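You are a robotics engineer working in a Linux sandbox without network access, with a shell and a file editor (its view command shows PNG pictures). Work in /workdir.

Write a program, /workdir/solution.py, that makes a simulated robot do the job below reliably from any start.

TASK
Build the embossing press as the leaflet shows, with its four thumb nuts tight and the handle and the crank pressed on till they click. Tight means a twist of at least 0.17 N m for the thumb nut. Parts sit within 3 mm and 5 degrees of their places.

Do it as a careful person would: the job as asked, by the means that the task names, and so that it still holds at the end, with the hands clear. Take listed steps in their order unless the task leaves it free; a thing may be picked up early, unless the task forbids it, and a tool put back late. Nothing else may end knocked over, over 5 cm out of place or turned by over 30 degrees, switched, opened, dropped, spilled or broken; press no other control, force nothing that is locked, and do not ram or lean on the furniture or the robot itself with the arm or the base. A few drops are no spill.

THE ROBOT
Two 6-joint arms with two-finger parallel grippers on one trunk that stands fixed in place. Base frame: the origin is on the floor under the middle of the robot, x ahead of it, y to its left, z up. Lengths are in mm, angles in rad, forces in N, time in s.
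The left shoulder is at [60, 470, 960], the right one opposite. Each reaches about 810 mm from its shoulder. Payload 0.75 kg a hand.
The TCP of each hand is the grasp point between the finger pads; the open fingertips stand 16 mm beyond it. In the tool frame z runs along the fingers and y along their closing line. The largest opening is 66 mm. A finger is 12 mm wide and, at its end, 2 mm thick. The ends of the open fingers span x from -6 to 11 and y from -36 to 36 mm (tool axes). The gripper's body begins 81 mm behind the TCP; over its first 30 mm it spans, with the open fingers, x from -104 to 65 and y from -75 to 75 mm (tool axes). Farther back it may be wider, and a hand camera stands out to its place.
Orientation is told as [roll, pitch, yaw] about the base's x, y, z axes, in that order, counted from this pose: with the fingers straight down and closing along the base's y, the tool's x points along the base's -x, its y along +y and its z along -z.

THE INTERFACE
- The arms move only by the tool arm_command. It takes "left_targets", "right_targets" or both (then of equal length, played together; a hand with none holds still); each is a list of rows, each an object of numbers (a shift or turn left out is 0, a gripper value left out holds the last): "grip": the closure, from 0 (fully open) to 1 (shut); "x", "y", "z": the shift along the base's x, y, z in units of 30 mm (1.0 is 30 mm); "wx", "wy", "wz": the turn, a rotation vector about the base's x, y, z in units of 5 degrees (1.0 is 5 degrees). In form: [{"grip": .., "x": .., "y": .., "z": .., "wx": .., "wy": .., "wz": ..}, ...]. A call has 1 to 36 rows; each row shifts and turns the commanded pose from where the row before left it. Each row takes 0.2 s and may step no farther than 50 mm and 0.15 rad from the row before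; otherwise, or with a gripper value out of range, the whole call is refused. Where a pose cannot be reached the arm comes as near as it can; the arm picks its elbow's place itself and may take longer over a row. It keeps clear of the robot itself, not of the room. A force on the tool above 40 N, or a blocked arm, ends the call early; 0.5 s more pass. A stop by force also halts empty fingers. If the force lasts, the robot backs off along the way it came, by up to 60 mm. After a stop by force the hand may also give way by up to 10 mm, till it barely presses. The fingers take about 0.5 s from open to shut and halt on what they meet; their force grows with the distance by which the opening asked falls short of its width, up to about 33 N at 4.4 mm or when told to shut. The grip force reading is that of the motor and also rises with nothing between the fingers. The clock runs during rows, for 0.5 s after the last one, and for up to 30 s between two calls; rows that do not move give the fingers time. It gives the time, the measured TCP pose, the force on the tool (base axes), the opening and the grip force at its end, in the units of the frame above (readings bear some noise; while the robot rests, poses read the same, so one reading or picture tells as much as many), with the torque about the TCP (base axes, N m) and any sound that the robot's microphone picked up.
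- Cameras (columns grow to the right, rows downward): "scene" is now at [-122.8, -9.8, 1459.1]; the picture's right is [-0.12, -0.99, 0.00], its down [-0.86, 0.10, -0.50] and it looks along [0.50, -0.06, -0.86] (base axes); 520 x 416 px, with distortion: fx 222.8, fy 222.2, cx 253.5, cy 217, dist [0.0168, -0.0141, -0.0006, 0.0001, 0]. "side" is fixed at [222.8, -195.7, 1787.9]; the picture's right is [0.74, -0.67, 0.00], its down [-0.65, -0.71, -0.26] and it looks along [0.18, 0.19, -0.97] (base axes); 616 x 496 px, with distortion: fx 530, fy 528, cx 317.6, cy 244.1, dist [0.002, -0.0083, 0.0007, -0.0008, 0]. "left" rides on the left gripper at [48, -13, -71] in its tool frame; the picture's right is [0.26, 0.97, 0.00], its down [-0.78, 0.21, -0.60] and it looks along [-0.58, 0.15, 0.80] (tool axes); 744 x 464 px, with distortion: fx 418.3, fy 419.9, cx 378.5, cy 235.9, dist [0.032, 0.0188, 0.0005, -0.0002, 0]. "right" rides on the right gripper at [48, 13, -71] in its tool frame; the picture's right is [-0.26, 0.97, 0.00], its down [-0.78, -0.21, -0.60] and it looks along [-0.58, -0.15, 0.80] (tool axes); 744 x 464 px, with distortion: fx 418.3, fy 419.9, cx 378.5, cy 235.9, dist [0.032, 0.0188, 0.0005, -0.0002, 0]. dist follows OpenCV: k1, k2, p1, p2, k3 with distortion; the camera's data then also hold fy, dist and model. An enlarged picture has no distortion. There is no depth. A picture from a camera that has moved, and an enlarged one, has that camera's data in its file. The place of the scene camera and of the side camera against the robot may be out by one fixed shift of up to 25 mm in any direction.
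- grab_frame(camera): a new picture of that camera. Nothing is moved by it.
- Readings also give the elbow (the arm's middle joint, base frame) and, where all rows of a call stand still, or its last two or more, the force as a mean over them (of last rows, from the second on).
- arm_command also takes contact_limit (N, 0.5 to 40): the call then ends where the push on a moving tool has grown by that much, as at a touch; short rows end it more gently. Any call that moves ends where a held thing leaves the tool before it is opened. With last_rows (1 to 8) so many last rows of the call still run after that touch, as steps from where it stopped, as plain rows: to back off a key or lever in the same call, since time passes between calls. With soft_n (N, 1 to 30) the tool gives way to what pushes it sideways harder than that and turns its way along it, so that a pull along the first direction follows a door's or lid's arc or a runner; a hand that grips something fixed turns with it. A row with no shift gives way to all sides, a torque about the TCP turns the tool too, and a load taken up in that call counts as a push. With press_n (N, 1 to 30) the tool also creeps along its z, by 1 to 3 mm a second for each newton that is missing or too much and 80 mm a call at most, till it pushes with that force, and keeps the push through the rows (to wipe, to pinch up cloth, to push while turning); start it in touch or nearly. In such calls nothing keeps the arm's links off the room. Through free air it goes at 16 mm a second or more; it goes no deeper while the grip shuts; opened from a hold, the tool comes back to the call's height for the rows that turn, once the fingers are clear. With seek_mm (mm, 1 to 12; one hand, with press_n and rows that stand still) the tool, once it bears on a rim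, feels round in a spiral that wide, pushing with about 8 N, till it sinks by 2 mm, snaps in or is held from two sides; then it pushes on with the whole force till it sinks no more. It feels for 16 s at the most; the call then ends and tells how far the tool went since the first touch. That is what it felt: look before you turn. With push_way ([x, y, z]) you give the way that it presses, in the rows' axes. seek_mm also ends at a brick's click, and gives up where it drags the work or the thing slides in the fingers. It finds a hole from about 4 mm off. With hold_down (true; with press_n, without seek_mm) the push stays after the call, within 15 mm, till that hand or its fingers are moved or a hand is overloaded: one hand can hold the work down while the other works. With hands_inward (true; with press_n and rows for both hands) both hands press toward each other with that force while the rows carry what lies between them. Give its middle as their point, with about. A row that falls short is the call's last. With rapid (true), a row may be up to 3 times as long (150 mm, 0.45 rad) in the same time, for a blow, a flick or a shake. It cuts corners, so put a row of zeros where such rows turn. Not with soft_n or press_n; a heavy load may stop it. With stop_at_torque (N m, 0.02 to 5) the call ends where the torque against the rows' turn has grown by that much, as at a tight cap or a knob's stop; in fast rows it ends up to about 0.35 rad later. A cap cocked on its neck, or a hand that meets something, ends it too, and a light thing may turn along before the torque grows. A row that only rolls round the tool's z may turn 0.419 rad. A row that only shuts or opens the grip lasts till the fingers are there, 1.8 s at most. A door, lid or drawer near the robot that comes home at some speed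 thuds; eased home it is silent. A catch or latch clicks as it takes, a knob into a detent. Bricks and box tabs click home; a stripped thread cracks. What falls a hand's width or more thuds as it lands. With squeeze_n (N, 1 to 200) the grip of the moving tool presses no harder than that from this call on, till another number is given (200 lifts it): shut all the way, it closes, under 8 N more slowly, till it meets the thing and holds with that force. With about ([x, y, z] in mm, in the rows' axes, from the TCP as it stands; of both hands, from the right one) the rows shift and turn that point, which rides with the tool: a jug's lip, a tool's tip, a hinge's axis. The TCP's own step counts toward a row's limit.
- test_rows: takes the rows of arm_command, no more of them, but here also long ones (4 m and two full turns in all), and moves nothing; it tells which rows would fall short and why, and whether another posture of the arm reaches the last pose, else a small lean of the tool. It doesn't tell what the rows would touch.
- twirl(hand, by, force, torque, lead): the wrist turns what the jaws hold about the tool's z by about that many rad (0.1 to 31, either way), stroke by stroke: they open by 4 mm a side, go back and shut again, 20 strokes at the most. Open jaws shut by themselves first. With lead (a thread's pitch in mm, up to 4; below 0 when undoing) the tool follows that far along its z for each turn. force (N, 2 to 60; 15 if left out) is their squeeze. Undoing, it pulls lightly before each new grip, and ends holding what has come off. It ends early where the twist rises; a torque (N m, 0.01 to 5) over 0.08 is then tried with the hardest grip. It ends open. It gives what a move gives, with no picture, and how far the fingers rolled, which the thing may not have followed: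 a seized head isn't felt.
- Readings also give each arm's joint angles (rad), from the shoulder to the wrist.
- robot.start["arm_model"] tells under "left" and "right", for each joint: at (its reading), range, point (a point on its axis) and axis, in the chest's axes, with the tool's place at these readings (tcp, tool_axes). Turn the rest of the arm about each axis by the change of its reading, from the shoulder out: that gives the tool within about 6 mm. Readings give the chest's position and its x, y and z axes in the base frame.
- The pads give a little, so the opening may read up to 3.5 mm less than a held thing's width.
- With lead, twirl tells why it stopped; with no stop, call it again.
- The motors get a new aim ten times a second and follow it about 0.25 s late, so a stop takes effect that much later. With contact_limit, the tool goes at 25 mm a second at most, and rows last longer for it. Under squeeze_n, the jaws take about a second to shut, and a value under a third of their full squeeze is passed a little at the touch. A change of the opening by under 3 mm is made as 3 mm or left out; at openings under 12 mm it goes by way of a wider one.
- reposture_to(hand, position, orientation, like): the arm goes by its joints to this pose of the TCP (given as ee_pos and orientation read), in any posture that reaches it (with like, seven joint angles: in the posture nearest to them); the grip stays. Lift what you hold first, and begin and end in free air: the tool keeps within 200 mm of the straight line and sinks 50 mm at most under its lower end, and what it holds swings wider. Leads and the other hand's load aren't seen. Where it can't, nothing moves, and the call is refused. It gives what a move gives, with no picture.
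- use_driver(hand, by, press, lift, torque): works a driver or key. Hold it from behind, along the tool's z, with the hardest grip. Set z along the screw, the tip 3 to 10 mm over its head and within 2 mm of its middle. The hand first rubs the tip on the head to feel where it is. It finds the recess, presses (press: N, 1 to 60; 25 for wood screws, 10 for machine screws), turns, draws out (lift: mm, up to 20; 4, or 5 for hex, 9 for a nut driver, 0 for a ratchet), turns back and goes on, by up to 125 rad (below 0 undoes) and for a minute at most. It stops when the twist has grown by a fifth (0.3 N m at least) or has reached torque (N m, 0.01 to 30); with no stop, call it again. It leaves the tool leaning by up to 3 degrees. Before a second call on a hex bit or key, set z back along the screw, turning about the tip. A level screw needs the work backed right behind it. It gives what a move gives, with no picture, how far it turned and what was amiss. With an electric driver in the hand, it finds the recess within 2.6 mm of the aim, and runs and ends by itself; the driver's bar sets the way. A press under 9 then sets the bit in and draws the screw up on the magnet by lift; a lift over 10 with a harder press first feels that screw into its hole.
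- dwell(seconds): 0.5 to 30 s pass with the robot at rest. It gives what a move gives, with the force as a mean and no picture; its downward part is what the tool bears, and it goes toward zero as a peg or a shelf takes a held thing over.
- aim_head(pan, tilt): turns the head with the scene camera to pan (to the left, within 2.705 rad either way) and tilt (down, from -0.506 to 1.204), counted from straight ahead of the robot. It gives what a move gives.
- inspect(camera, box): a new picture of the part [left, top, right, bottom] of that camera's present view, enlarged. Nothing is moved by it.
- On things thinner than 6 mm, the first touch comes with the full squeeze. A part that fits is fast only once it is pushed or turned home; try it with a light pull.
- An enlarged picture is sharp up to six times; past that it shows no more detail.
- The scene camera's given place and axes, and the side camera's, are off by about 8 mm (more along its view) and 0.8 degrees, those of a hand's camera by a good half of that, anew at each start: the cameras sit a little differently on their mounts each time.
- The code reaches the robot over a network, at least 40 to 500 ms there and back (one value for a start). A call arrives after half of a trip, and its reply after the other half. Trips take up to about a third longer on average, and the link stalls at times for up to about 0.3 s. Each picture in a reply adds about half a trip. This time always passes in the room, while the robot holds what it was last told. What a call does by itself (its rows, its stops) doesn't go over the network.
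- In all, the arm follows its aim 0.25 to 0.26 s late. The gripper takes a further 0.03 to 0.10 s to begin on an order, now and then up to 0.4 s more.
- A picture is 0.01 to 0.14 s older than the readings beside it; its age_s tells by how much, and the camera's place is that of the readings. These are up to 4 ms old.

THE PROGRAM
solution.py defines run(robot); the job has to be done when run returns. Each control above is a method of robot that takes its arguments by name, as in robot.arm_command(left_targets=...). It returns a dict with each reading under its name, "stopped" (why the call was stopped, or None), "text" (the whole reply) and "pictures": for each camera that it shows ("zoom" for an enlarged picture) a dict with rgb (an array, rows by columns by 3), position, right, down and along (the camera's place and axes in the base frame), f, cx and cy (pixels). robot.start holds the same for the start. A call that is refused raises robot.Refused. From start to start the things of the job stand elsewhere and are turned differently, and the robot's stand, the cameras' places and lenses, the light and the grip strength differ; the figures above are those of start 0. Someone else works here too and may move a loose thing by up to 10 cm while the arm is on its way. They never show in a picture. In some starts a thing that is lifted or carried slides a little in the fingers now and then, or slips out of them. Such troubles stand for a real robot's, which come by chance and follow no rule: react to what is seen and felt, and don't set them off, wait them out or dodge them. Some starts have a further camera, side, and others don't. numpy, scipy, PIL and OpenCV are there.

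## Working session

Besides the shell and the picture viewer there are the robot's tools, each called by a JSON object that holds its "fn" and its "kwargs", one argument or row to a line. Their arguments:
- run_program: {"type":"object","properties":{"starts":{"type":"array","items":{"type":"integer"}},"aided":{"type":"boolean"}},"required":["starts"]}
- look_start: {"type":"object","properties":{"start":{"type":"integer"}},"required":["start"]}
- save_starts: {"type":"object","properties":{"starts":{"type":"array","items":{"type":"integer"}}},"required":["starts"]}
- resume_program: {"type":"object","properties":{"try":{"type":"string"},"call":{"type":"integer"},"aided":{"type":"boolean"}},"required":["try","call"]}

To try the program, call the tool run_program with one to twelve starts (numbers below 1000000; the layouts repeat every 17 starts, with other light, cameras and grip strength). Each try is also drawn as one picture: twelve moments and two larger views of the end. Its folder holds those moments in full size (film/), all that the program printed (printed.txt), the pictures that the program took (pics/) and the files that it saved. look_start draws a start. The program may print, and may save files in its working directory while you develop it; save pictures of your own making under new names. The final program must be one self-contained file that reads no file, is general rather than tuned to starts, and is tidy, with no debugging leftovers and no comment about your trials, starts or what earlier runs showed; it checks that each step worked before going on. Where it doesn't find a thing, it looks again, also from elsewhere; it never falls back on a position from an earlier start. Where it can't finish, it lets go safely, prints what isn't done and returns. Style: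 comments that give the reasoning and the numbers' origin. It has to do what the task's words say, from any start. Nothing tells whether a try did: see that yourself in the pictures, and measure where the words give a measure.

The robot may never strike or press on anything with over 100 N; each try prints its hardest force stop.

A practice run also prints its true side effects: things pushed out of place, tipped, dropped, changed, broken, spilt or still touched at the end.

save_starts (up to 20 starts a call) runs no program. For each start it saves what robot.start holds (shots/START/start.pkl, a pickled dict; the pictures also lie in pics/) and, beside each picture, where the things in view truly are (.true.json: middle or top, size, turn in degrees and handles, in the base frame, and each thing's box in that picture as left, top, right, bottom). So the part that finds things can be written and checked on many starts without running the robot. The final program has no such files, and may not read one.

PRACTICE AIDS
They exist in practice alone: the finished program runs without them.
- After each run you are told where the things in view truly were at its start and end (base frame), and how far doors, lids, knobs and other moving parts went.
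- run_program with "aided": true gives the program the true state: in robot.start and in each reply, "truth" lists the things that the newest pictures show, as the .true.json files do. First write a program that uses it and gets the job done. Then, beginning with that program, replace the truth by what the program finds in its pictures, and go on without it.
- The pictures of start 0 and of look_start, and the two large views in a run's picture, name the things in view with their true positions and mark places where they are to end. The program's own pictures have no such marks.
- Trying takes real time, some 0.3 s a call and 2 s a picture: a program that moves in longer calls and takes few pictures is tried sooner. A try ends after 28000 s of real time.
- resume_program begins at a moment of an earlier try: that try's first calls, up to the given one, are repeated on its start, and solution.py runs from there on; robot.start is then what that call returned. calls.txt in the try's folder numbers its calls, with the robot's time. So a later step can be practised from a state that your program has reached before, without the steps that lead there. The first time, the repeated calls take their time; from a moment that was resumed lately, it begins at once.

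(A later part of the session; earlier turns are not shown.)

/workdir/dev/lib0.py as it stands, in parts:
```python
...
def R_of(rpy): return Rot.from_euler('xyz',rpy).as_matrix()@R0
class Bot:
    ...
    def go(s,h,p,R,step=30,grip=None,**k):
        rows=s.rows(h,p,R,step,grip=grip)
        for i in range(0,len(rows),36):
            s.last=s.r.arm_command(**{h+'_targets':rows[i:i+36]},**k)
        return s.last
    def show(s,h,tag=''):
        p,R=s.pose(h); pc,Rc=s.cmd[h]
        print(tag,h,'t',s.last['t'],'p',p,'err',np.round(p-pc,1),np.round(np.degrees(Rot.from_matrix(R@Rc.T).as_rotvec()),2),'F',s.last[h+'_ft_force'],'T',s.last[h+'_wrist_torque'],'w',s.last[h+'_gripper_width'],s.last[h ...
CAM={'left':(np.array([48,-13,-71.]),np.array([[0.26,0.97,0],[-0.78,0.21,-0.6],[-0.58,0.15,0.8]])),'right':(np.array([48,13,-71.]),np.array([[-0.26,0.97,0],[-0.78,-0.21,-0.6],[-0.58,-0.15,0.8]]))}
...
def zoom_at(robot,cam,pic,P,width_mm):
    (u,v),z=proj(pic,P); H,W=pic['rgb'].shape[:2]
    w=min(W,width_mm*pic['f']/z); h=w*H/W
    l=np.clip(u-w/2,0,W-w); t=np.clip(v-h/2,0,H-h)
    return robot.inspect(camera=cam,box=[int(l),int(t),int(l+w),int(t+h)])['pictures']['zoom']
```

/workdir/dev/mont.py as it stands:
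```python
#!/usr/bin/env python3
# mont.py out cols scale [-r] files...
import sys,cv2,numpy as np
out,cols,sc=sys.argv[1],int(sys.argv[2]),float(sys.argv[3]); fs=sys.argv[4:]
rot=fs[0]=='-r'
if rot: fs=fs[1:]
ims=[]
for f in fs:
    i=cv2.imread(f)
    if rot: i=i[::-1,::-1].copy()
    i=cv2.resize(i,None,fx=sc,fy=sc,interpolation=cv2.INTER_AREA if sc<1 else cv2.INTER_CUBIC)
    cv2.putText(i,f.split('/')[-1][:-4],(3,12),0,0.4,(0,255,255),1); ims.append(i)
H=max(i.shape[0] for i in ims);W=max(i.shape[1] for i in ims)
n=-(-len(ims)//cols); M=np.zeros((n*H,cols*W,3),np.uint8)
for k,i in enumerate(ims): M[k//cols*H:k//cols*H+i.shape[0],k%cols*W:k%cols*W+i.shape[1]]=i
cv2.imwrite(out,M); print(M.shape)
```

View /workdir/v/a.png

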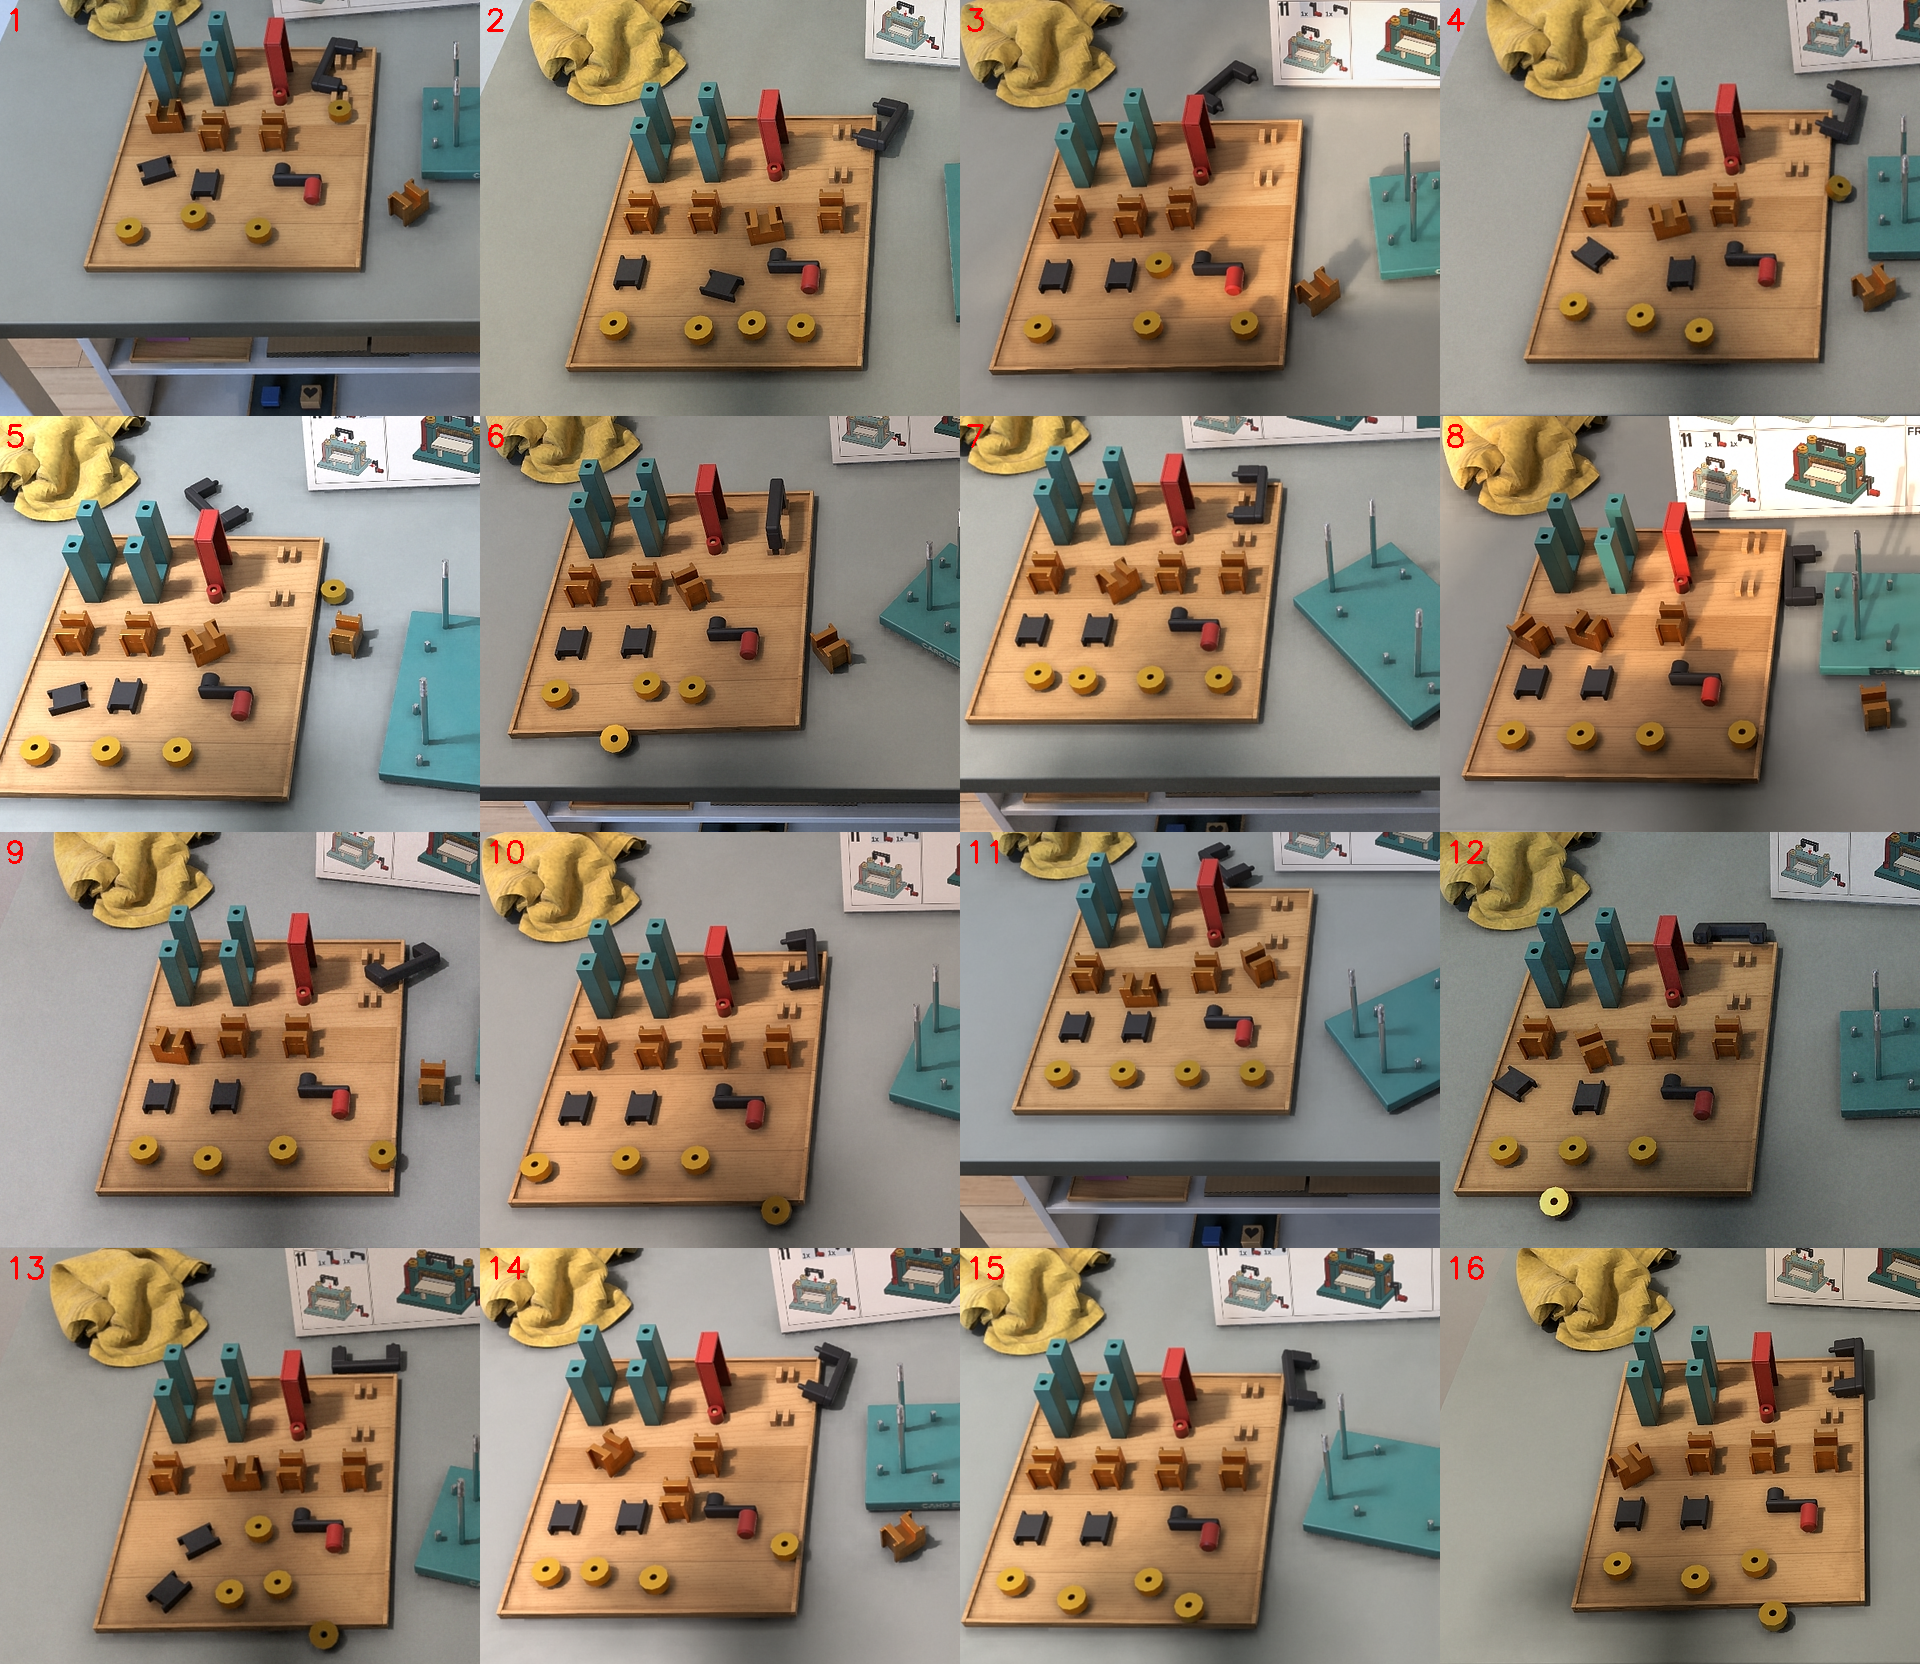

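```bash
cd /workdir
cat dev/lib0.py > solution.py; cat >> solution.py <<'E'
def view(b,h,P,yaw,pitch,dist,w):
    R=Rot.from_euler('z',yaw).as_matrix()@R_of([0,pitch,0])
    c,A=CAM[h]
    ray=A[2]-0.25*A[1]; ray/=np.linalg.norm(ray)
    p=np.array(P)-R@(c+dist*ray)
    b.go(h,p,R); b.show(h)
    pic=b.r.grab_frame(camera=h)['pictures'][h]
    return pic
def run(robot):
    b=Bot(robot)
    b.go('right',[300,-400,1080],R_of([0,0,0]))
    pic=view(b,'left',[517,250,760],-0.3,0.45,230,90)
    for P,w in (([517,281,765],90),([451,281,751],90),([389,343,755],80),([451,188,755],110)): zoom_at(robot,'left',pic,P,w)
    pic=view(b,'left',[470,250,760],-0.7,-0.45,290,90)
    for P,w in (([517,281,765],100),([451,281,751],90),([451,188,755],110),([603,250,785],170)): zoom_at(robot,'left',pic,P,w)
    b.go('left',[300,400,1080],R_of([0,0,0]))
    pic=view(b,'right',[480,-57,800],0.7,-0.45,270,90)
    for P,w in (([460,-70,840],70),([450,-70,755],110),([516,-57,790],300)): zoom_at(robot,'right',pic,P,w)
    b.go('right',[400,-400,950],R_of([0,0,0]))
    pic=view(b,'right',[600,-380,765],0.7,0,230,90)
    for P,w in (([626,-410,765],90),([600,-260,765],120)): zoom_at(robot,'right',pic,P,w)
E
```

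```text
(no output)
```

{"fn": "run_program", "kwargs": {
  "starts": [0]
}}

```text
start 0: the program ran to its end; ended at 24 s after 24 calls; force stops 0; side effects: none; picture: runs/009_start0/film.png
truly, at the start (base frame, mm): press base middle [516.0, -57.0, 795.0], turned -13.0 degrees; side frame middle [603.0, 342.0, 782.0], turned -90.0 degrees; side frame middle [603.0, 284.0, 782.0], turned -90.0 degrees; bronze bearing block middle [533.0, 343.0, 760.0], turned -126.0 degrees; bronze bearing block middle [517.0, 281.0, 760.0], turned -90.0 degrees; bronze bearing block middle [517.0, 219.0, 760.0], turned -90.0 degrees; bronze bearing block middle [432.0, 60.0, 754.0], turned 80.0 degrees; pressure pad middle [451.0, 343.0, 751.0], turned -90.0 degrees; pressure pad middle [451.0, 281.0, 751.0], turned -90.0 degrees; plain steel roller middle [626.0, -335.0, 762.0], turned 0.0 degrees; ribbed brass roller middle [570.0, -326.0, 762.0], turned 0.0 degrees; feed plate middle [397.0, -268.0, 766.0], turned -90.0 degrees; feed plate middle [343.0, -406.0, 764.0], turned -4.0 degrees; gear guard middle [603.0, 220.0, 784.0], turned -90.0 degrees; top bridge middle [491.0, -330.0, 759.0], turned -90.0 degrees; thumb nut middle [389.0, 343.0, 753.0], turned -90.0 degrees
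truly, at the end (base frame, mm): press base middle [516.0, -57.0, 795.0], turned -13.0 degrees; side frame middle [603.0, 342.0, 782.0], turned -90.0 degrees; side frame middle [603.0, 284.0, 782.0], turned -90.0 degrees; bronze bearing block middle [533.0, 343.0, 760.0], turned -126.0 degrees; bronze bearing block middle [517.0, 281.0, 760.0], turned -90.0 degrees; bronze bearing block middle [517.0, 219.0, 760.0], turned -90.0 degrees; bronze bearing block middle [432.0, 60.0, 754.0], turned 80.0 degrees; pressure pad middle [451.0, 343.0, 751.0], turned -90.0 degrees; pressure pad middle [451.0, 281.0, 751.0], turned -90.0 degrees; plain steel roller middle [626.0, -335.0, 762.0], turned 0.0 degrees; ribbed brass roller middle [570.0, -326.0, 762.0], turned 0.0 degrees; feed plate middle [397.0, -268.0, 766.0], turned -90.0 degrees; feed plate middle [343.0, -406.0, 764.0], turned -4.0 degrees; gear guard middle [603.0, 220.0, 784.0], turned -90.0 degrees; top bridge middle [491.0, -330.0, 759.0], turned -90.0 degrees; thumb nut middle [389.0, 343.0, 753.0], turned -90.0 degrees
 left t 5.2 p [518.3 236.6 911.3] err [-22.1   3.    7.6] [-0.6  -3.05  2.35] F [-0.9, 0.5, 0.6] T [0.04, 0.07, 0.0] w 66.0 0.1 None
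 left t 9.8 p [329.9 333.8 922.5] err [-23.8   4.7  11.8] [-3.58 -0.86  0.97] F [3.2, -1.8, -0.6] T [0.01, 0.06, -0.04] w 66.0 0.0 None
 right t 16.7 p [ 372.7 -135.4  937.9] err [-3.5 -7.4  0.6] [-0.03  1.25 -0.03] F [-2.3, -2.4, 0.4] T [-0.07, 0.12, 0.0] w 66.0 0.0 None
 right t 23.1 p [ 561.3 -396.9  907.9] err [-4.   0.9  1.7] [ 1.08  1.21 -0.12] F [-6.9, -1.4, -1.0] T [-0.05, -0.11, 0.0] w 66.0 0.1 None
```

```bash
cd /workdir; d=runs/009_start0/pics; dev/mont.py v/a.png 3 0.85 $d/*_zoom.png
```

```text
(1965, 1896, 3)
```

View /workdir/v/a.png

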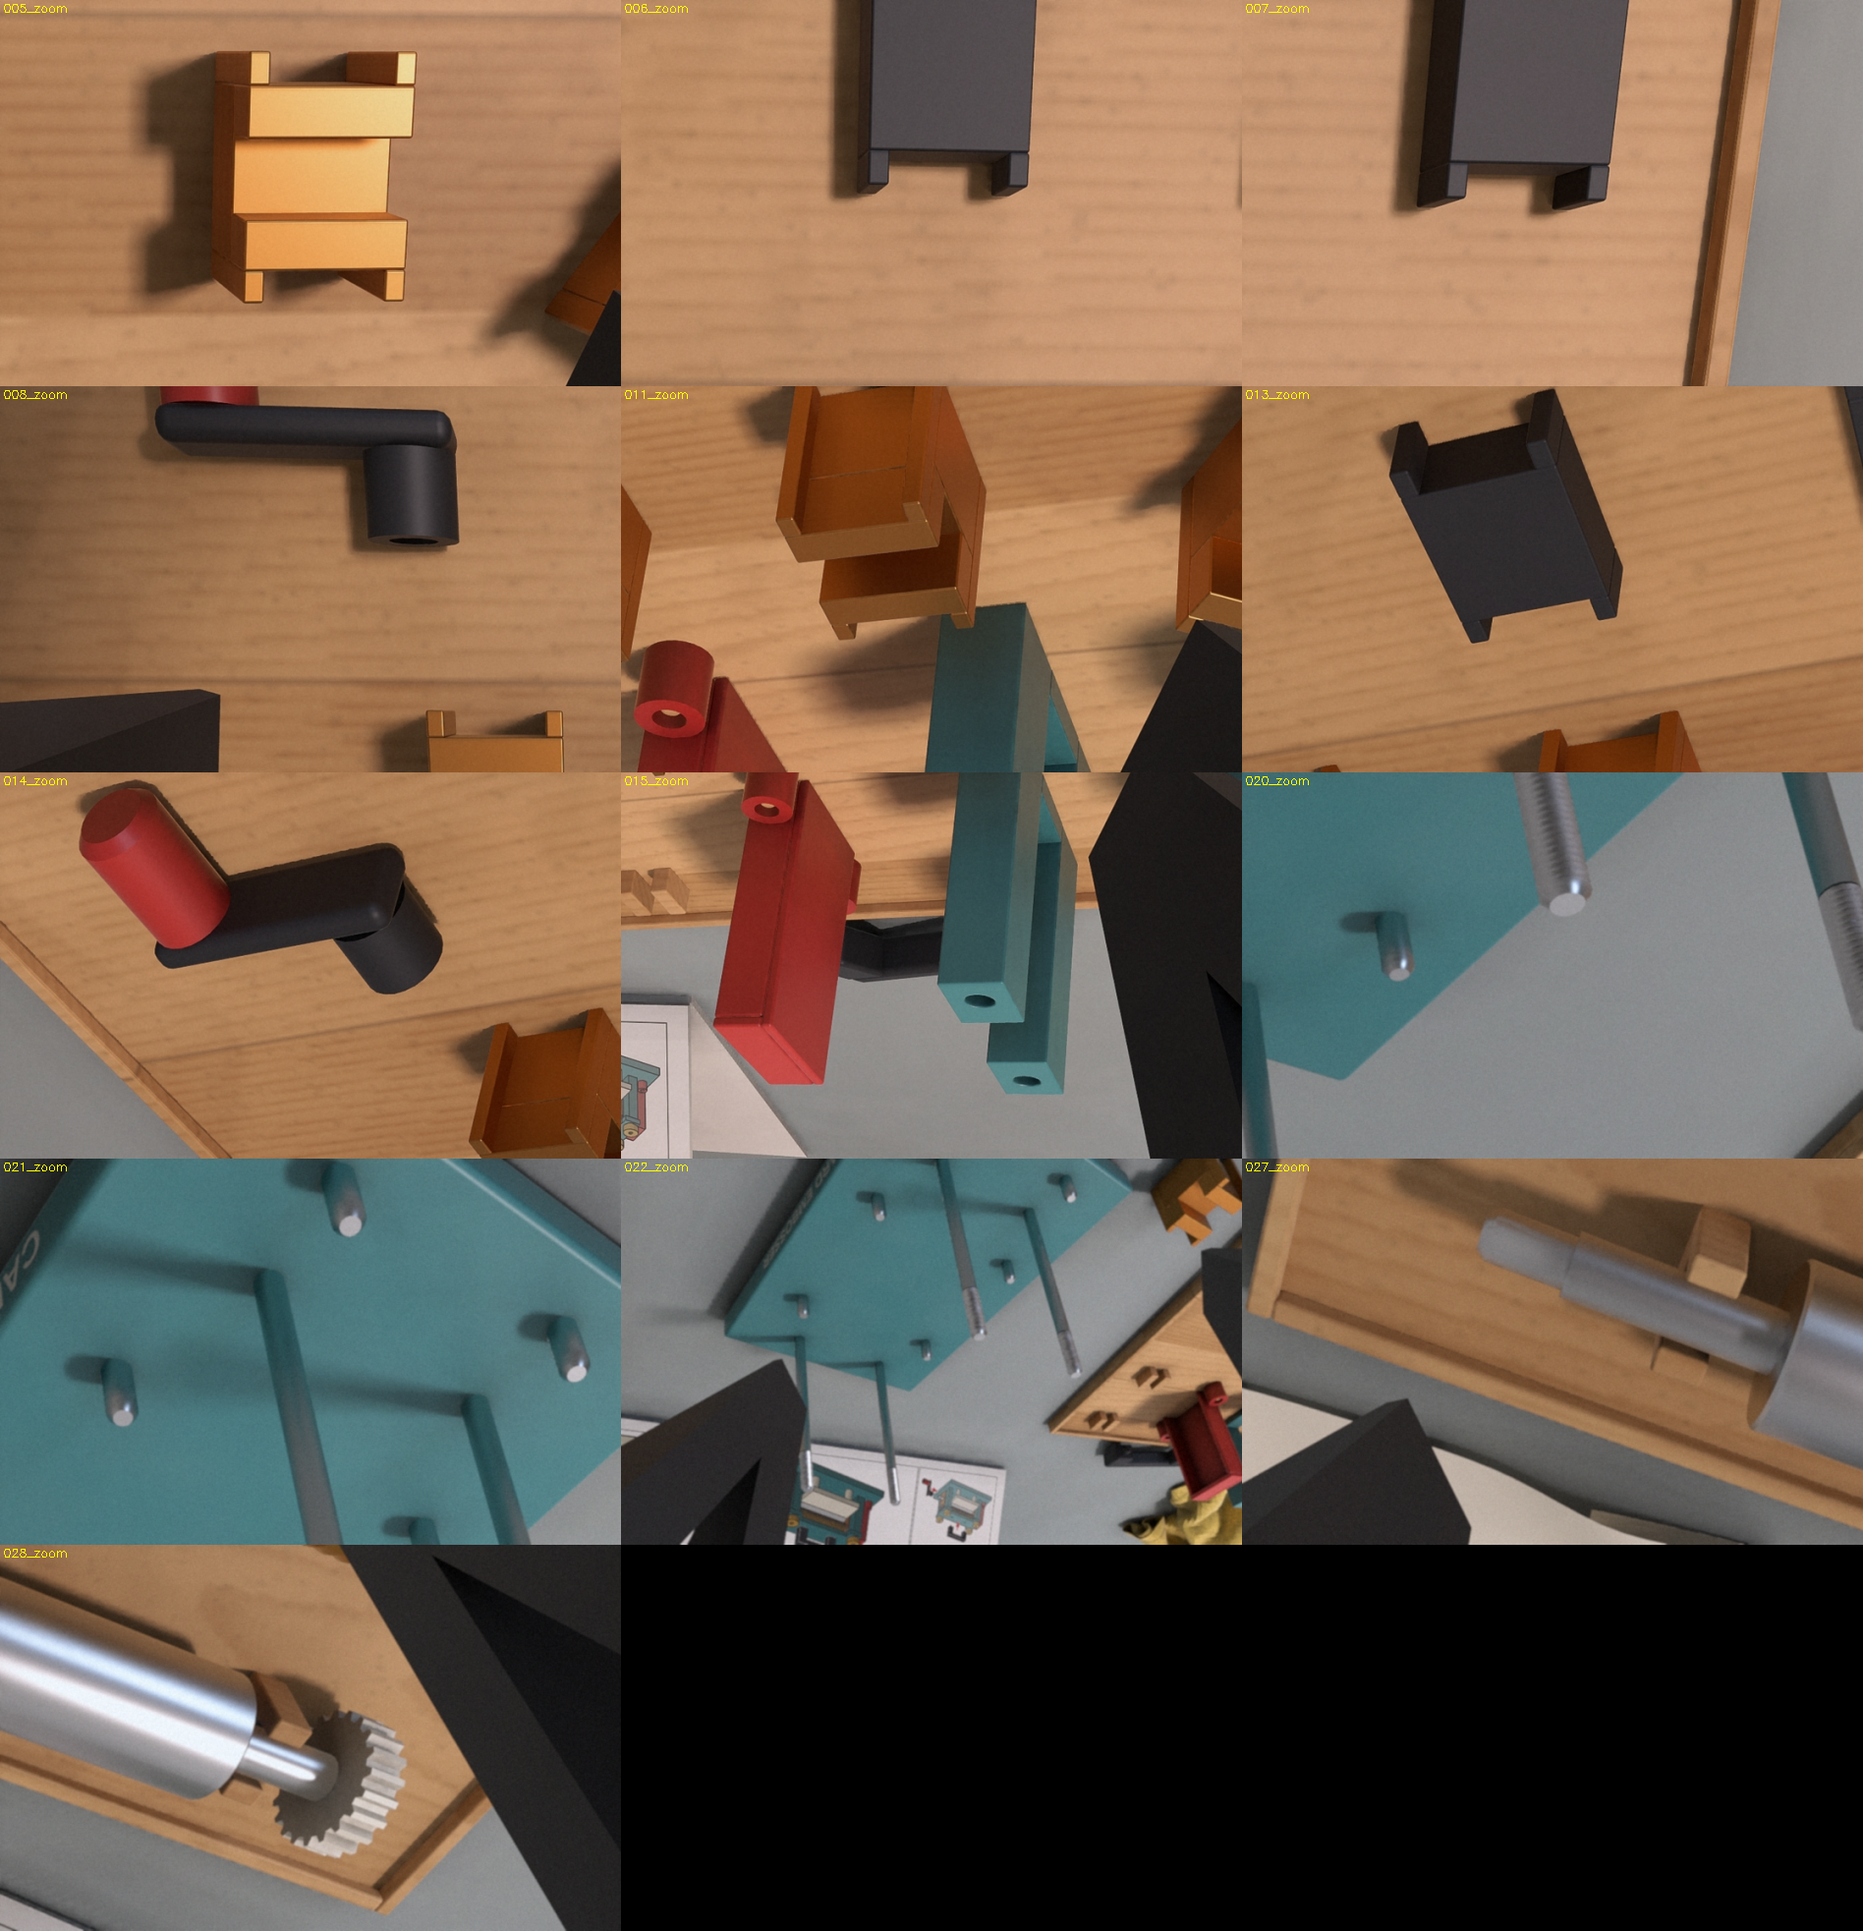

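```bash
cd /workdir; cat dev/lib0.py > solution.py; cat >> solution.py <<'E'
def run(robot):
    b=Bot(robot); L=[]
    b.go('right',[300,-400,1080],R_of([0,0,0]))
    h='left'
    def rec(tag):
        L.append((tag,b.cmd[h],{k:v for k,v in b.last.items() if k!='pictures'}))
    R=R_of([0,0,-0.9]); p=np.array([380,40,900.])
    b.go(h,p,R); rec('arrive')
    for i in range(4): b.go(h,p,R); rec('zero')
    b.last=robot.dwell(seconds=3); rec('dwell')
    for ax in range(3):
        for s in [0.5]*12+[-0.5]*24+[0.5]*12:
            p[ax]+=s; b.go(h,p,R); rec('ax%d'%ax)
    for i in range(10):
        p[2]-=5; b.go(h,p,R); rec('down')
    for i in range(10):
        p[2]+=5; b.go(h,p,R); rec('up')
    print(robot.test_rows(left_targets=[{'x':10}])['text'])
    print(robot.test_rows(left_targets=[{'x':-6,'z':-3}])['text'])
    pickle.dump((robot.start['arm_model'],L),open('log.pkl','wb'))
E
```

```text
(no output)
```

{"fn": "run_program", "kwargs": {
  "starts": [0]
}}

```text
start 0: the program ran to its end; ended at 169 s after 173 calls; force stops 0; side effects: none; picture: runs/010_start0/film.png
truly, at the start (base frame, mm): press base middle [516.0, -57.0, 795.0], turned -13.0 degrees; side frame middle [603.0, 342.0, 782.0], turned -90.0 degrees; side frame middle [603.0, 284.0, 782.0], turned -90.0 degrees; bronze bearing block middle [533.0, 343.0, 760.0], turned -126.0 degrees; bronze bearing block middle [517.0, 281.0, 760.0], turned -90.0 degrees; bronze bearing block middle [517.0, 219.0, 760.0], turned -90.0 degrees; bronze bearing block middle [432.0, 60.0, 754.0], turned 80.0 degrees; pressure pad middle [451.0, 343.0, 751.0], turned -90.0 degrees; pressure pad middle [451.0, 281.0, 751.0], turned -90.0 degrees; plain steel roller middle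 [626.0, -335.0, 762.0], turned 0.0 degrees; ribbed brass roller middle [570.0, -326.0, 762.0], turned 0.0 degrees; feed plate middle [397.0, -268.0, 766.0], turned -90.0 degrees; feed plate middle [343.0, -406.0, 764.0], turned -4.0 degrees; gear guard middle [603.0, 220.0, 784.0], turned -90.0 degrees; top bridge middle [491.0, -330.0, 759.0], turned -90.0 degrees; thumb nut middle [389.0, 343.0, 753.0], turned -90.0 degrees
truly, at the end (base frame, mm): press base middle [516.0, -57.0, 795.0], turned -13.0 degrees; side frame middle [603.0, 342.0, 782.0], turned -90.0 degrees; side frame middle [603.0, 284.0, 782.0], turned -90.0 degrees; bronze bearing block middle [533.0, 343.0, 760.0], turned -126.0 degrees; bronze bearing block middle [517.0, 281.0, 760.0], turned -90.0 degrees; bronze bearing block middle [517.0, 219.0, 760.0], turned -90.0 degrees; bronze bearing block middle [432.0, 60.0, 754.0], turned 80.0 degrees; pressure pad middle [451.0, 343.0, 751.0], turned -90.0 degrees; pressure pad middle [451.0, 281.0, 751.0], turned -90.0 degrees; plain steel roller middle [626.0, -335.0, 762.0], turned 0.0 degrees; ribbed brass roller middle [570.0, -326.0, 762.0], turned 0.0 degrees; feed plate middle [397.0, -268.0, 766.0], turned -90.0 degrees; feed plate middle [343.0, -406.0, 764.0], turned -4.0 degrees; gear guard middle [603.0, 220.0, 784.0], turned -90.0 degrees; top bridge middle [491.0, -330.0, 759.0], turned -90.0 degrees; thumb nut middle [389.0, 343.0, 753.0], turned -90.0 degrees
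left hand would fall short: row 1 (row 1: the arm is stretched; short by 217.0 mm and 0.0 rad; no clear posture reaches the last pose from here)
left hand would fall short: row 1 (row 1: the arm would meet the robot's body; short by 23.0 mm and 0.0 rad; no clear posture reaches the last pose from here)
```

```bash
cd /workdir; python3 - <<'E'
import pickle,numpy as np
np.set_printoptions(suppress=True,linewidth=200,precision=1)
m,L=pickle.load(open('runs/010_start0/log.pkl','rb'))
for i,(tag,c,r) in enumerate(L):
    if tag.startswith('ax') and i%3!=2: continue
    if tag in('down','up') and i%2: continue
    print(tag,c[0]-[380,40,900],np.array(r['left_ee_pos'])-[380,40,900],(np.array(r['left_orientation'])-[0,0,-.9])*1000,np.array(r['left_ft_force']))
E
```

```text
arrive [0. 0. 0.] [ 1.3  1.4 -3.2] [-9.  9.  3.] [-4.2  5.5 -0.6]
zero [0. 0. 0.] [ 2.   0.9 -2.8] [-9.  7.  3.] [-3.9  4.9 -0.5]
zero [0. 0. 0.] [ 2.   0.9 -2.8] [-9.  7.  3.] [-3.7  5.2 -0.9]
zero [0. 0. 0.] [ 2.   0.9 -2.8] [-9.  7.  3.] [-4.6  5.5 -1.5]
zero [0. 0. 0.] [ 2.   0.9 -2.8] [-9.  7.  3.] [-3.9  5.7 -0.2]
dwell [0. 0. 0.] [ 2.   0.9 -2.8] [-9.  7.  3.] [-4.7  4.8 -0.3]
ax0 [1.5 0.  0. ] [ 2.   1.  -2.8] [-9.  7.  3.] [-2.1  4.4 -0.1]
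ax0 [3. 0. 0.] [ 2.   1.  -2.8] [-9.  7. -1.] [-1.8  3.  -0.9]
ax0 [4.5 0.  0. ] [ 3.6  0.6 -1.6] [-9.  7. -1.] [-4.8  4.7 -0.6]
ax0 [6. 0. 0.] [ 4.6  1.1 -2.6] [-9.  7. -1.] [-5.   6.6 -0.1]
ax0 [4.5 0.  0. ] [ 4.7  0.7 -1.8] [-9.  7. -1.] [-1.3  1.6  1.4]
ax0 [3. 0. 0.] [ 4.8  0.6 -2. ] [-9.  5. -1.] [1.  0.2 0.4]
ax0 [1.5 0.  0. ] [ 3.9  0.9 -2.5] [-9.  8. -1.] [ 0.9 -3.   0.8]
ax0 [0. 0. 0.] [ 2.3  2.2 -5.9] [-9. 16.  0.] [ 3.5 -3.7  2.1]
ax0 [-1.5  0.   0. ] [ 0.2  2.5 -8.6] [-9. 19.  0.] [ 3.7 -5.6  0.4]
ax0 [-3.  0.  0.] [ -1.    3.3 -11.5] [-7. 24.  0.] [ 3.7 -4.9 -0.5]
ax0 [-4.5  0.   0. ] [ -2.8   3.3 -12.8] [-7. 28.  1.] [ 3.9 -6.1 -0.3]
ax0 [-6.  0.  0.] [ -4.3   2.9 -14.3] [-7. 31.  1.] [ 6.1 -5.8  0.1]
ax0 [-4.5  0.   0. ] [ -4.5   3.1 -13.7] [-7. 29.  1.] [-1.3  1.4 -2.4]
ax0 [-3.  0.  0.] [ -4.1   3.4 -13.7] [-7. 29.  1.] [ 0.5 -1.  -1.4]
ax0 [-1.5  0.   0. ] [ -2.8   1.8 -11.1] [-7. 23.  1.] [-1.1  2.2 -1.8]
ax0 [0. 0. 0.] [ -1.8   2.6 -11.2] [-7. 25.  1.] [-0.9  1.1 -1.6]
ax1 [0.  1.5 0. ] [-1.3  2.6 -9.9] [-7. 23.  1.] [-1.   2.2 -1.5]
ax1 [0. 3. 0.] [  0.2   3.8 -10.1] [-9. 22.  1.] [ 3.3 -3.4 -0.9]
ax1 [0.  4.5 0. ] [ -0.6   5.1 -12.7] [-7. 28. -1.] [ 5.  -6.2 -1. ]
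ax1 [0. 6. 0.] [ -1.2   6.4 -14.4] [-7. 31.  0.] [ 4.  -5.9 -0.2]
ax1 [0.  4.5 0. ] [ -1.2   6.4 -14.4] [-7. 31.  0.] [ 3.5 -5.8 -0.9]
ax1 [0. 3. 0.] [ -1.2   6.4 -14.4] [-7. 31.  0.] [ 0.8 -0.8 -2.1]
ax1 [0.  1.5 0. ] [ -0.8   5.9 -13.4] [-7. 30. -1.] [ 1.5 -1.2 -1.6]
ax1 [0. 0. 0.] [ 0.7  4.  -9.6] [-9. 20. -1.] [-1.4  2.1 -1.7]
ax1 [ 0.  -1.5  0. ] [ 1.  3. -8.] [-9. 17. -1.] [-2.7  3.1 -1.1]
ax1 [ 0. -3.  0.] [ 1.2  0.4 -4.9] [-9.  8. -1.] [-3.7  4.6 -0.2]
ax1 [ 0.  -4.5  0. ] [ 1.3 -1.1 -2.1] [-8.  7.  1.] [-5.6  5.4 -0.9]
ax1 [ 0. -6.  0.] [ 2.4 -3.4 -2. ] [-8.  7.  1.] [-3.7  5.6 -0.4]
ax1 [ 0.  -4.5  0. ] [ 2.2 -3.5 -2. ] [-8.  7.  1.] [ 0.3 -1.1  0.6]
ax1 [ 0. -3.  0.] [ 1.8 -2.9 -3.2] [-8. 10.  1.] [ 1.7 -3.1  0.8]
ax1 [ 0.  -1.5  0. ] [-0.2 -0.3 -8.8] [-9. 19.  1.] [ 3.6 -4.6  0.7]
ax1 [0. 0. 0.] [ -0.9   0.5 -11.3] [-7. 24.  1.] [ 4.  -5.6  1. ]
ax2 [0.  0.  1.5] [ -1.4   1.4 -12.1] [-7. 28. -1.] [ 4.9 -6.  -0.4]
ax2 [0. 0. 3.] [ -1.3   1.6 -12.2] [-7. 28.  1.] [ 3.8 -5.3 -0.7]
ax2 [0.  0.  4.5] [ -1.2   2.4 -12.1] [-7. 31.  2.] [ 1.4 -0.9 -1.2]
ax2 [0. 0. 6.] [ -1.1   2.5 -10.2] [-7. 33. -1.] [ 0.7  0.6 -1.7]
ax2 [0.  0.  4.5] [ -1.    2.4 -10.2] [-7. 31.  1.] [ 3.3 -4.7 -1. ]
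ax2 [0. 0. 3.] [ -1.    2.4 -10.2] [-7. 31.  1.] [ 3.6 -4.9 -0.4]
ax2 [0.  0.  1.5] [ -0.3   1.4 -10.2] [-7. 26.  1.] [ 4.4 -6.1 -0.5]
ax2 [0. 0. 0.] [  0.1   1.  -10.3] [-7. 23.  1.] [ 3.4 -3.5 -0.4]
ax2 [ 0.   0.  -1.5] [ -0.1   1.2 -12.1] [-7. 23.  1.] [ 3.7 -4.3  0.2]
ax2 [ 0.  0. -3.] [ -0.3   1.9 -13.8] [-7. 27.  1.] [ 4.1 -3.4 -0.3]
ax2 [ 0.   0.  -4.5] [ -1.1   2.5 -16.1] [-7. 27.  1.] [ 4.1 -5.8 -0.7]
ax2 [ 0.  0. -6.] [ -1.2   2.8 -17.2] [-7. 28.  1.] [ 2.1 -2.9 -1.4]
ax2 [ 0.   0.  -4.5] [ -1.2   2.8 -17.2] [-7. 28.  1.] [ 0.  -0.6 -1.1]
ax2 [ 0.  0. -3.] [ -1.5   3.2 -16.8] [-7. 30.  1.] [ 0.5 -0.4 -2.5]
ax2 [ 0.   0.  -1.5] [ -1.7   3.3 -17. ] [-7. 31.  1.] [-0.1 -0.2 -2.2]
ax2 [0. 0. 0.] [ -2.1   3.7 -16.8] [-7. 35.  1.] [-0.1 -0.8 -3.2]
down [ 0.  0. -5.] [ -1.2   2.8 -16.9] [-7. 28.  1.] [ 4.5 -5.2  0.3]
down [  0.   0. -15.] [  0.1   1.1 -20.5] [-9. 14.  1.] [ 2.3 -3.4  1. ]
down [  0.   0. -25.] [  0.6   0.2 -25.1] [-9.  3.  1.] [ 1.  -0.7  0.5]
down [  0.   0. -35.] [  0.    1.  -32.2] [-9.  0.  1.] [-0.1  0.8  1.4]
down [  0.   0. -45.] [  0.    1.2 -43.1] [-9.  0.  1.] [ 1.3 -0.2  1. ]
up [  0.   0. -45.] [ -0.9   2.5 -46.7] [-9.  9.  1.] [-3.9  4.9  0.3]
up [  0.   0. -35.] [ -1.5   3.2 -43.5] [-8. 19. -1.] [-1.8  3.2 -0.7]
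up [  0.   0. -25.] [ -1.5   3.4 -37.3] [-7. 28.  0.] [-1.7  1.6 -1.2]
up [  0.   0. -15.] [ -2.2   4.  -33. ] [-7. 37.  0.] [ 0.8 -0.6 -4.2]
up [ 0.  0. -5.] [ -1.6   2.9 -23.5] [-7. 37. -1.] [ 1.6 -2.4 -2.7]
```

```bash
cd /workdir; cat > dev/kin.py <<'E'
import numpy as np, cv2
def rot(v): return cv2.Rodrigues(np.asarray(v,float))[0]
from scipy.spatial.transform import Rotation as Rot
def rotvec(R): return Rot.from_matrix(R).as_rotvec()
J6=[0,1,3,4,5,6]
class Kin:
    def __init__(s,m,chest=(0,0,960)):
        s.at=np.array(m['at'])[J6]; s.range=np.array(m['range'])[J6]
        s.pt=np.array(m['point'])[J6]+chest; a=np.array(m['axis'])[J6]; s.ax=a/np.linalg.norm(a,axis=1)[:,None]
        s.T=np.eye(4); s.T[:3,3]=np.array(m['tcp'])+chest
        U,_,V=np.linalg.svd(np.array(m['tool_axes']).T); s.T[:3,:3]=U@V
    def fk(s,q,jac=False):
        R=np.eye(3); t=np.zeros(3); A=[];P=[]
        for a,p,d in zip(s.ax,s.pt,q-s.at):
            A.append(R@a); P.append(R@p+t)
            r=rot(a*d); t=R@(p-r@p)+t; R=R@r
        T=np.eye(4); T[:3,:3]=R; T[:3,3]=t; T=T@s.T
        if not jac: return T
        A=np.array(A);P=np.array(P)
        return T,np.vstack([np.cross(A,T[:3,3]-P).T,A.T])
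    def ik(s,T,q):
        q=np.array(q,float)
        for i in range(30):
            F,J=s.fk(q,True); e=np.r_[T[:3,3]-F[:3,3],rotvec(T[:3,:3]@F[:3,:3].T)]
            if np.abs(e).max()<1e-6: break
            d=np.linalg.solve(J,e); q+=d/max(1,np.abs(d).max()/0.3)
        return q
def mk(p,R):
    T=np.eye(4); T[:3,:3]=R; T[:3,3]=p; return T
def plot(series,path,W=1500,H=130,names=None):
    out=[]
    cols=[(255,0,0),(0,0,255),(0,150,0),(0,0,0)]
    for k,ss in enumerate(series):
        im=np.full((H,W,3),255,np.uint8); lo=min(np.min(s) for s in ss); hi=max(np.max(s) for s in ss)+1e-9
        if lo<0<hi: y=int(H-5-(0-lo)/(hi-lo)*(H-10)); cv2.line(im,(0,y),(W,y),(200,200,200))
        for s,c in zip(ss,cols):
            x=np.linspace(70,W-5,len(s)); y=H-5-(np.array(s)-lo)/(hi-lo)*(H-10)
            cv2.polylines(im,[np.c_[x,y].astype(np.int32)],False,c,1,cv2.LINE_AA)
        cv2.putText(im,'%.1f'%hi,(2,12),0,.4,(0,0,0)); cv2.putText(im,'%.1f'%lo,(2,H-4),0,.4,(0,0,0)); im[-1]=0
        if names: cv2.putText(im,str(names[k]),(2,H//2),0,.45,(0,0,0))
        out.append(im)
    cv2.imwrite(path,np.vstack(out))
E
python3 - <<'E'
import pickle,numpy as np,sys
sys.path.insert(0,'dev'); from kin import *
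from lib0 import R_of
np.set_printoptions(suppress=True,linewidth=200,precision=2)
m,L=pickle.load(open('runs/010_start0/log.pkl','rb'))
K=Kin(m['left'])
Q=np.array([r['left_joint angles'] for _,_,r in L])[:,J6]
Qc=np.array([K.ik(mk(*c),q) for (_,c,r),q in zip(L,Q)])
Qm=np.array([K.ik(mk(r['left_ee_pos'],R_of(r['left_orientation'])),q) for (_,c,r),q in zip(L,Q)])
print(Q[0],(Qm-Q).mean(0)*1000,(Qm-Q).std(0)*1000)
tau=np.array([K.fk(q,True)[1].T@np.r_[np.array(r['left_ft_force'])/1000,r['left_wrist_torque']] for (_,c,r),q in zip(L,Q)])
S=[];N=[]
for j in range(6):
    S.append([(Qc[:,j]-Qc[0,j])*1000,(Q[:,j]-Qc[0,j])*1000,(Qc-Q)[:,j]*1000]); N.append('q%d'%j)
    e=(Qc-Q)[:,j]; print(j,e.min()*1000,e.max()*1000,np.polyfit(e,tau[:,j],1),np.corrcoef(e,tau[:,j])[0,1])
plot(S,'v/a.png',names=N,H=150)
E
```

```text
[0.93 0.72 1.02 0.01 1.41 0.02] [-0.17 -0.47  0.36 -0.49 -0.22  0.4 ] [0.65 0.89 1.55 0.73 1.36 1.09]
0 1.5136848830752392 10.575488490720542 [-9.63  0.06] -0.07511560167287853
1 -34.42945524077179 7.8667873041391445 [-4.54  0.14] -0.06916999471366955
2 -14.55557617344927 17.327311525248355 [-94.51  -0.12] -0.5982044716860567
3 -8.985189203679314 -8.970616943424437 [-4140.67   -37.22] -0.10648264505932142
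4 -12.040405663317433 4.540896097060099 [113.88   0.11] 0.5277461603701107
5 2.1299974419500924 12.241941211142224 [-3.35  0.02] -0.339131839150702
```

View /workdir/v/a.png

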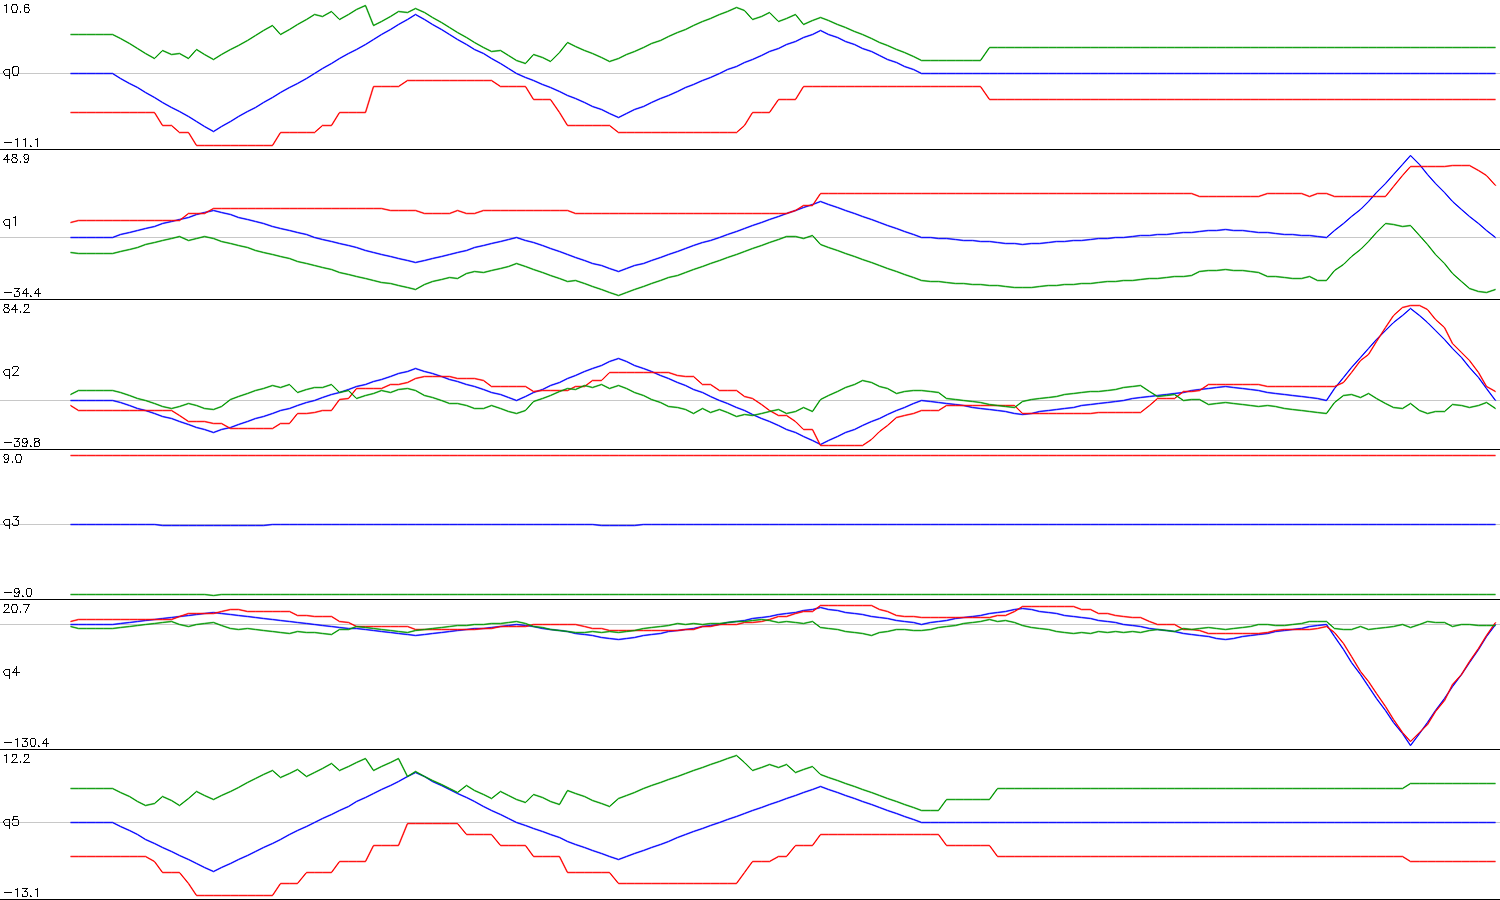

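```bash
cd /workdir; python3 - <<'E'
import pickle,numpy as np,sys
sys.path.insert(0,'dev'); from kin import *
from lib0 import R_of
np.set_printoptions(suppress=True,linewidth=250,precision=1)
m,L=pickle.load(open('runs/010_start0/log.pkl','rb'))
K=Kin(m['left'])
Q=np.array([r['left_joint angles'] for _,_,r in L])[:,J6]
Qc=np.array([K.ik(mk(*c),q) for (_,c,r),q in zip(L,Q)])
Qm=np.array([K.ik(mk(r['left_ee_pos'],R_of(r['left_orientation'])),q) for (_,c,r),q in zip(L,Q)])
for j in (0,2,4):
    print(j);print((Qm[5:45,j]-Qc[0,j])*1000); print(((Q[5:45,j]-Qc[0,j])*1000).round().astype(int))
E
```

```text
0
[ -7.4  -7.4  -7.5  -7.5  -7.5  -7.5  -7.5  -7.8  -9.3  -9.4 -11.1 -11.1 -11.5 -11.6 -11.3 -11.2 -11.2 -11.2 -11.2 -11.2 -10.2 -10.2 -10.3  -9.2  -9.4  -8.2  -8.2  -6.6  -6.2  -5.   -5.   -3.   -3.   -2.4  -2.4   0.3   0.2   0.2   0.2   0.3]
[ -6  -6  -6  -6  -6  -6  -8  -8  -9  -9 -11 -11 -11 -11 -11 -11 -11 -11 -11 -11  -9  -9  -9  -9  -9  -8  -8  -6  -6  -6  -6  -2  -2  -2  -2  -1  -1  -1  -1  -1]
2
[ -8.7  -8.7  -8.1  -8.1  -8.1  -8.1  -8.1  -8.  -15.1 -20.9 -19.1 -19.1 -20.5 -22.  -25.7 -25.3 -22.7 -22.7 -22.7 -22.7 -20.2 -20.2 -12.4 -11.1 -10.  -11.1 -11.1   2.5   1.6  10.8  10.8  12.6  12.6  15.5  15.5  15.9  18.1  22.9  22.9  22.2]
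[ -9  -9  -9  -9  -9  -9  -9  -9 -14 -19 -19 -19 -21 -21 -25 -25 -25 -25 -25 -25 -21 -21 -12 -12 -11  -9  -9   0   1  10  10  10  10  14  14  15  19  21  21  21]
4
[ 5.4  5.4  5.2  5.2  5.2  5.2  5.2  5.1 10.4 13.2 12.2 12.2 11.2 13.9 15.  14.8 11.3 11.3 11.3 11.3 12.2 12.2  9.9  8.5  9.3  9.5  9.5  1.6  2.1 -2.6 -2.6 -3.6 -3.6 -3.2 -3.2 -2.2 -4.2 -7.2 -7.2 -7. ]
[ 5  5  5  5  5  5  5  5  9 12 12 12 12 14 16 16 14 14 14 14 14 14 10 10  9  9  9  3  2 -2 -2 -2 -2 -2 -2 -2 -5 -5 -5 -5]
```

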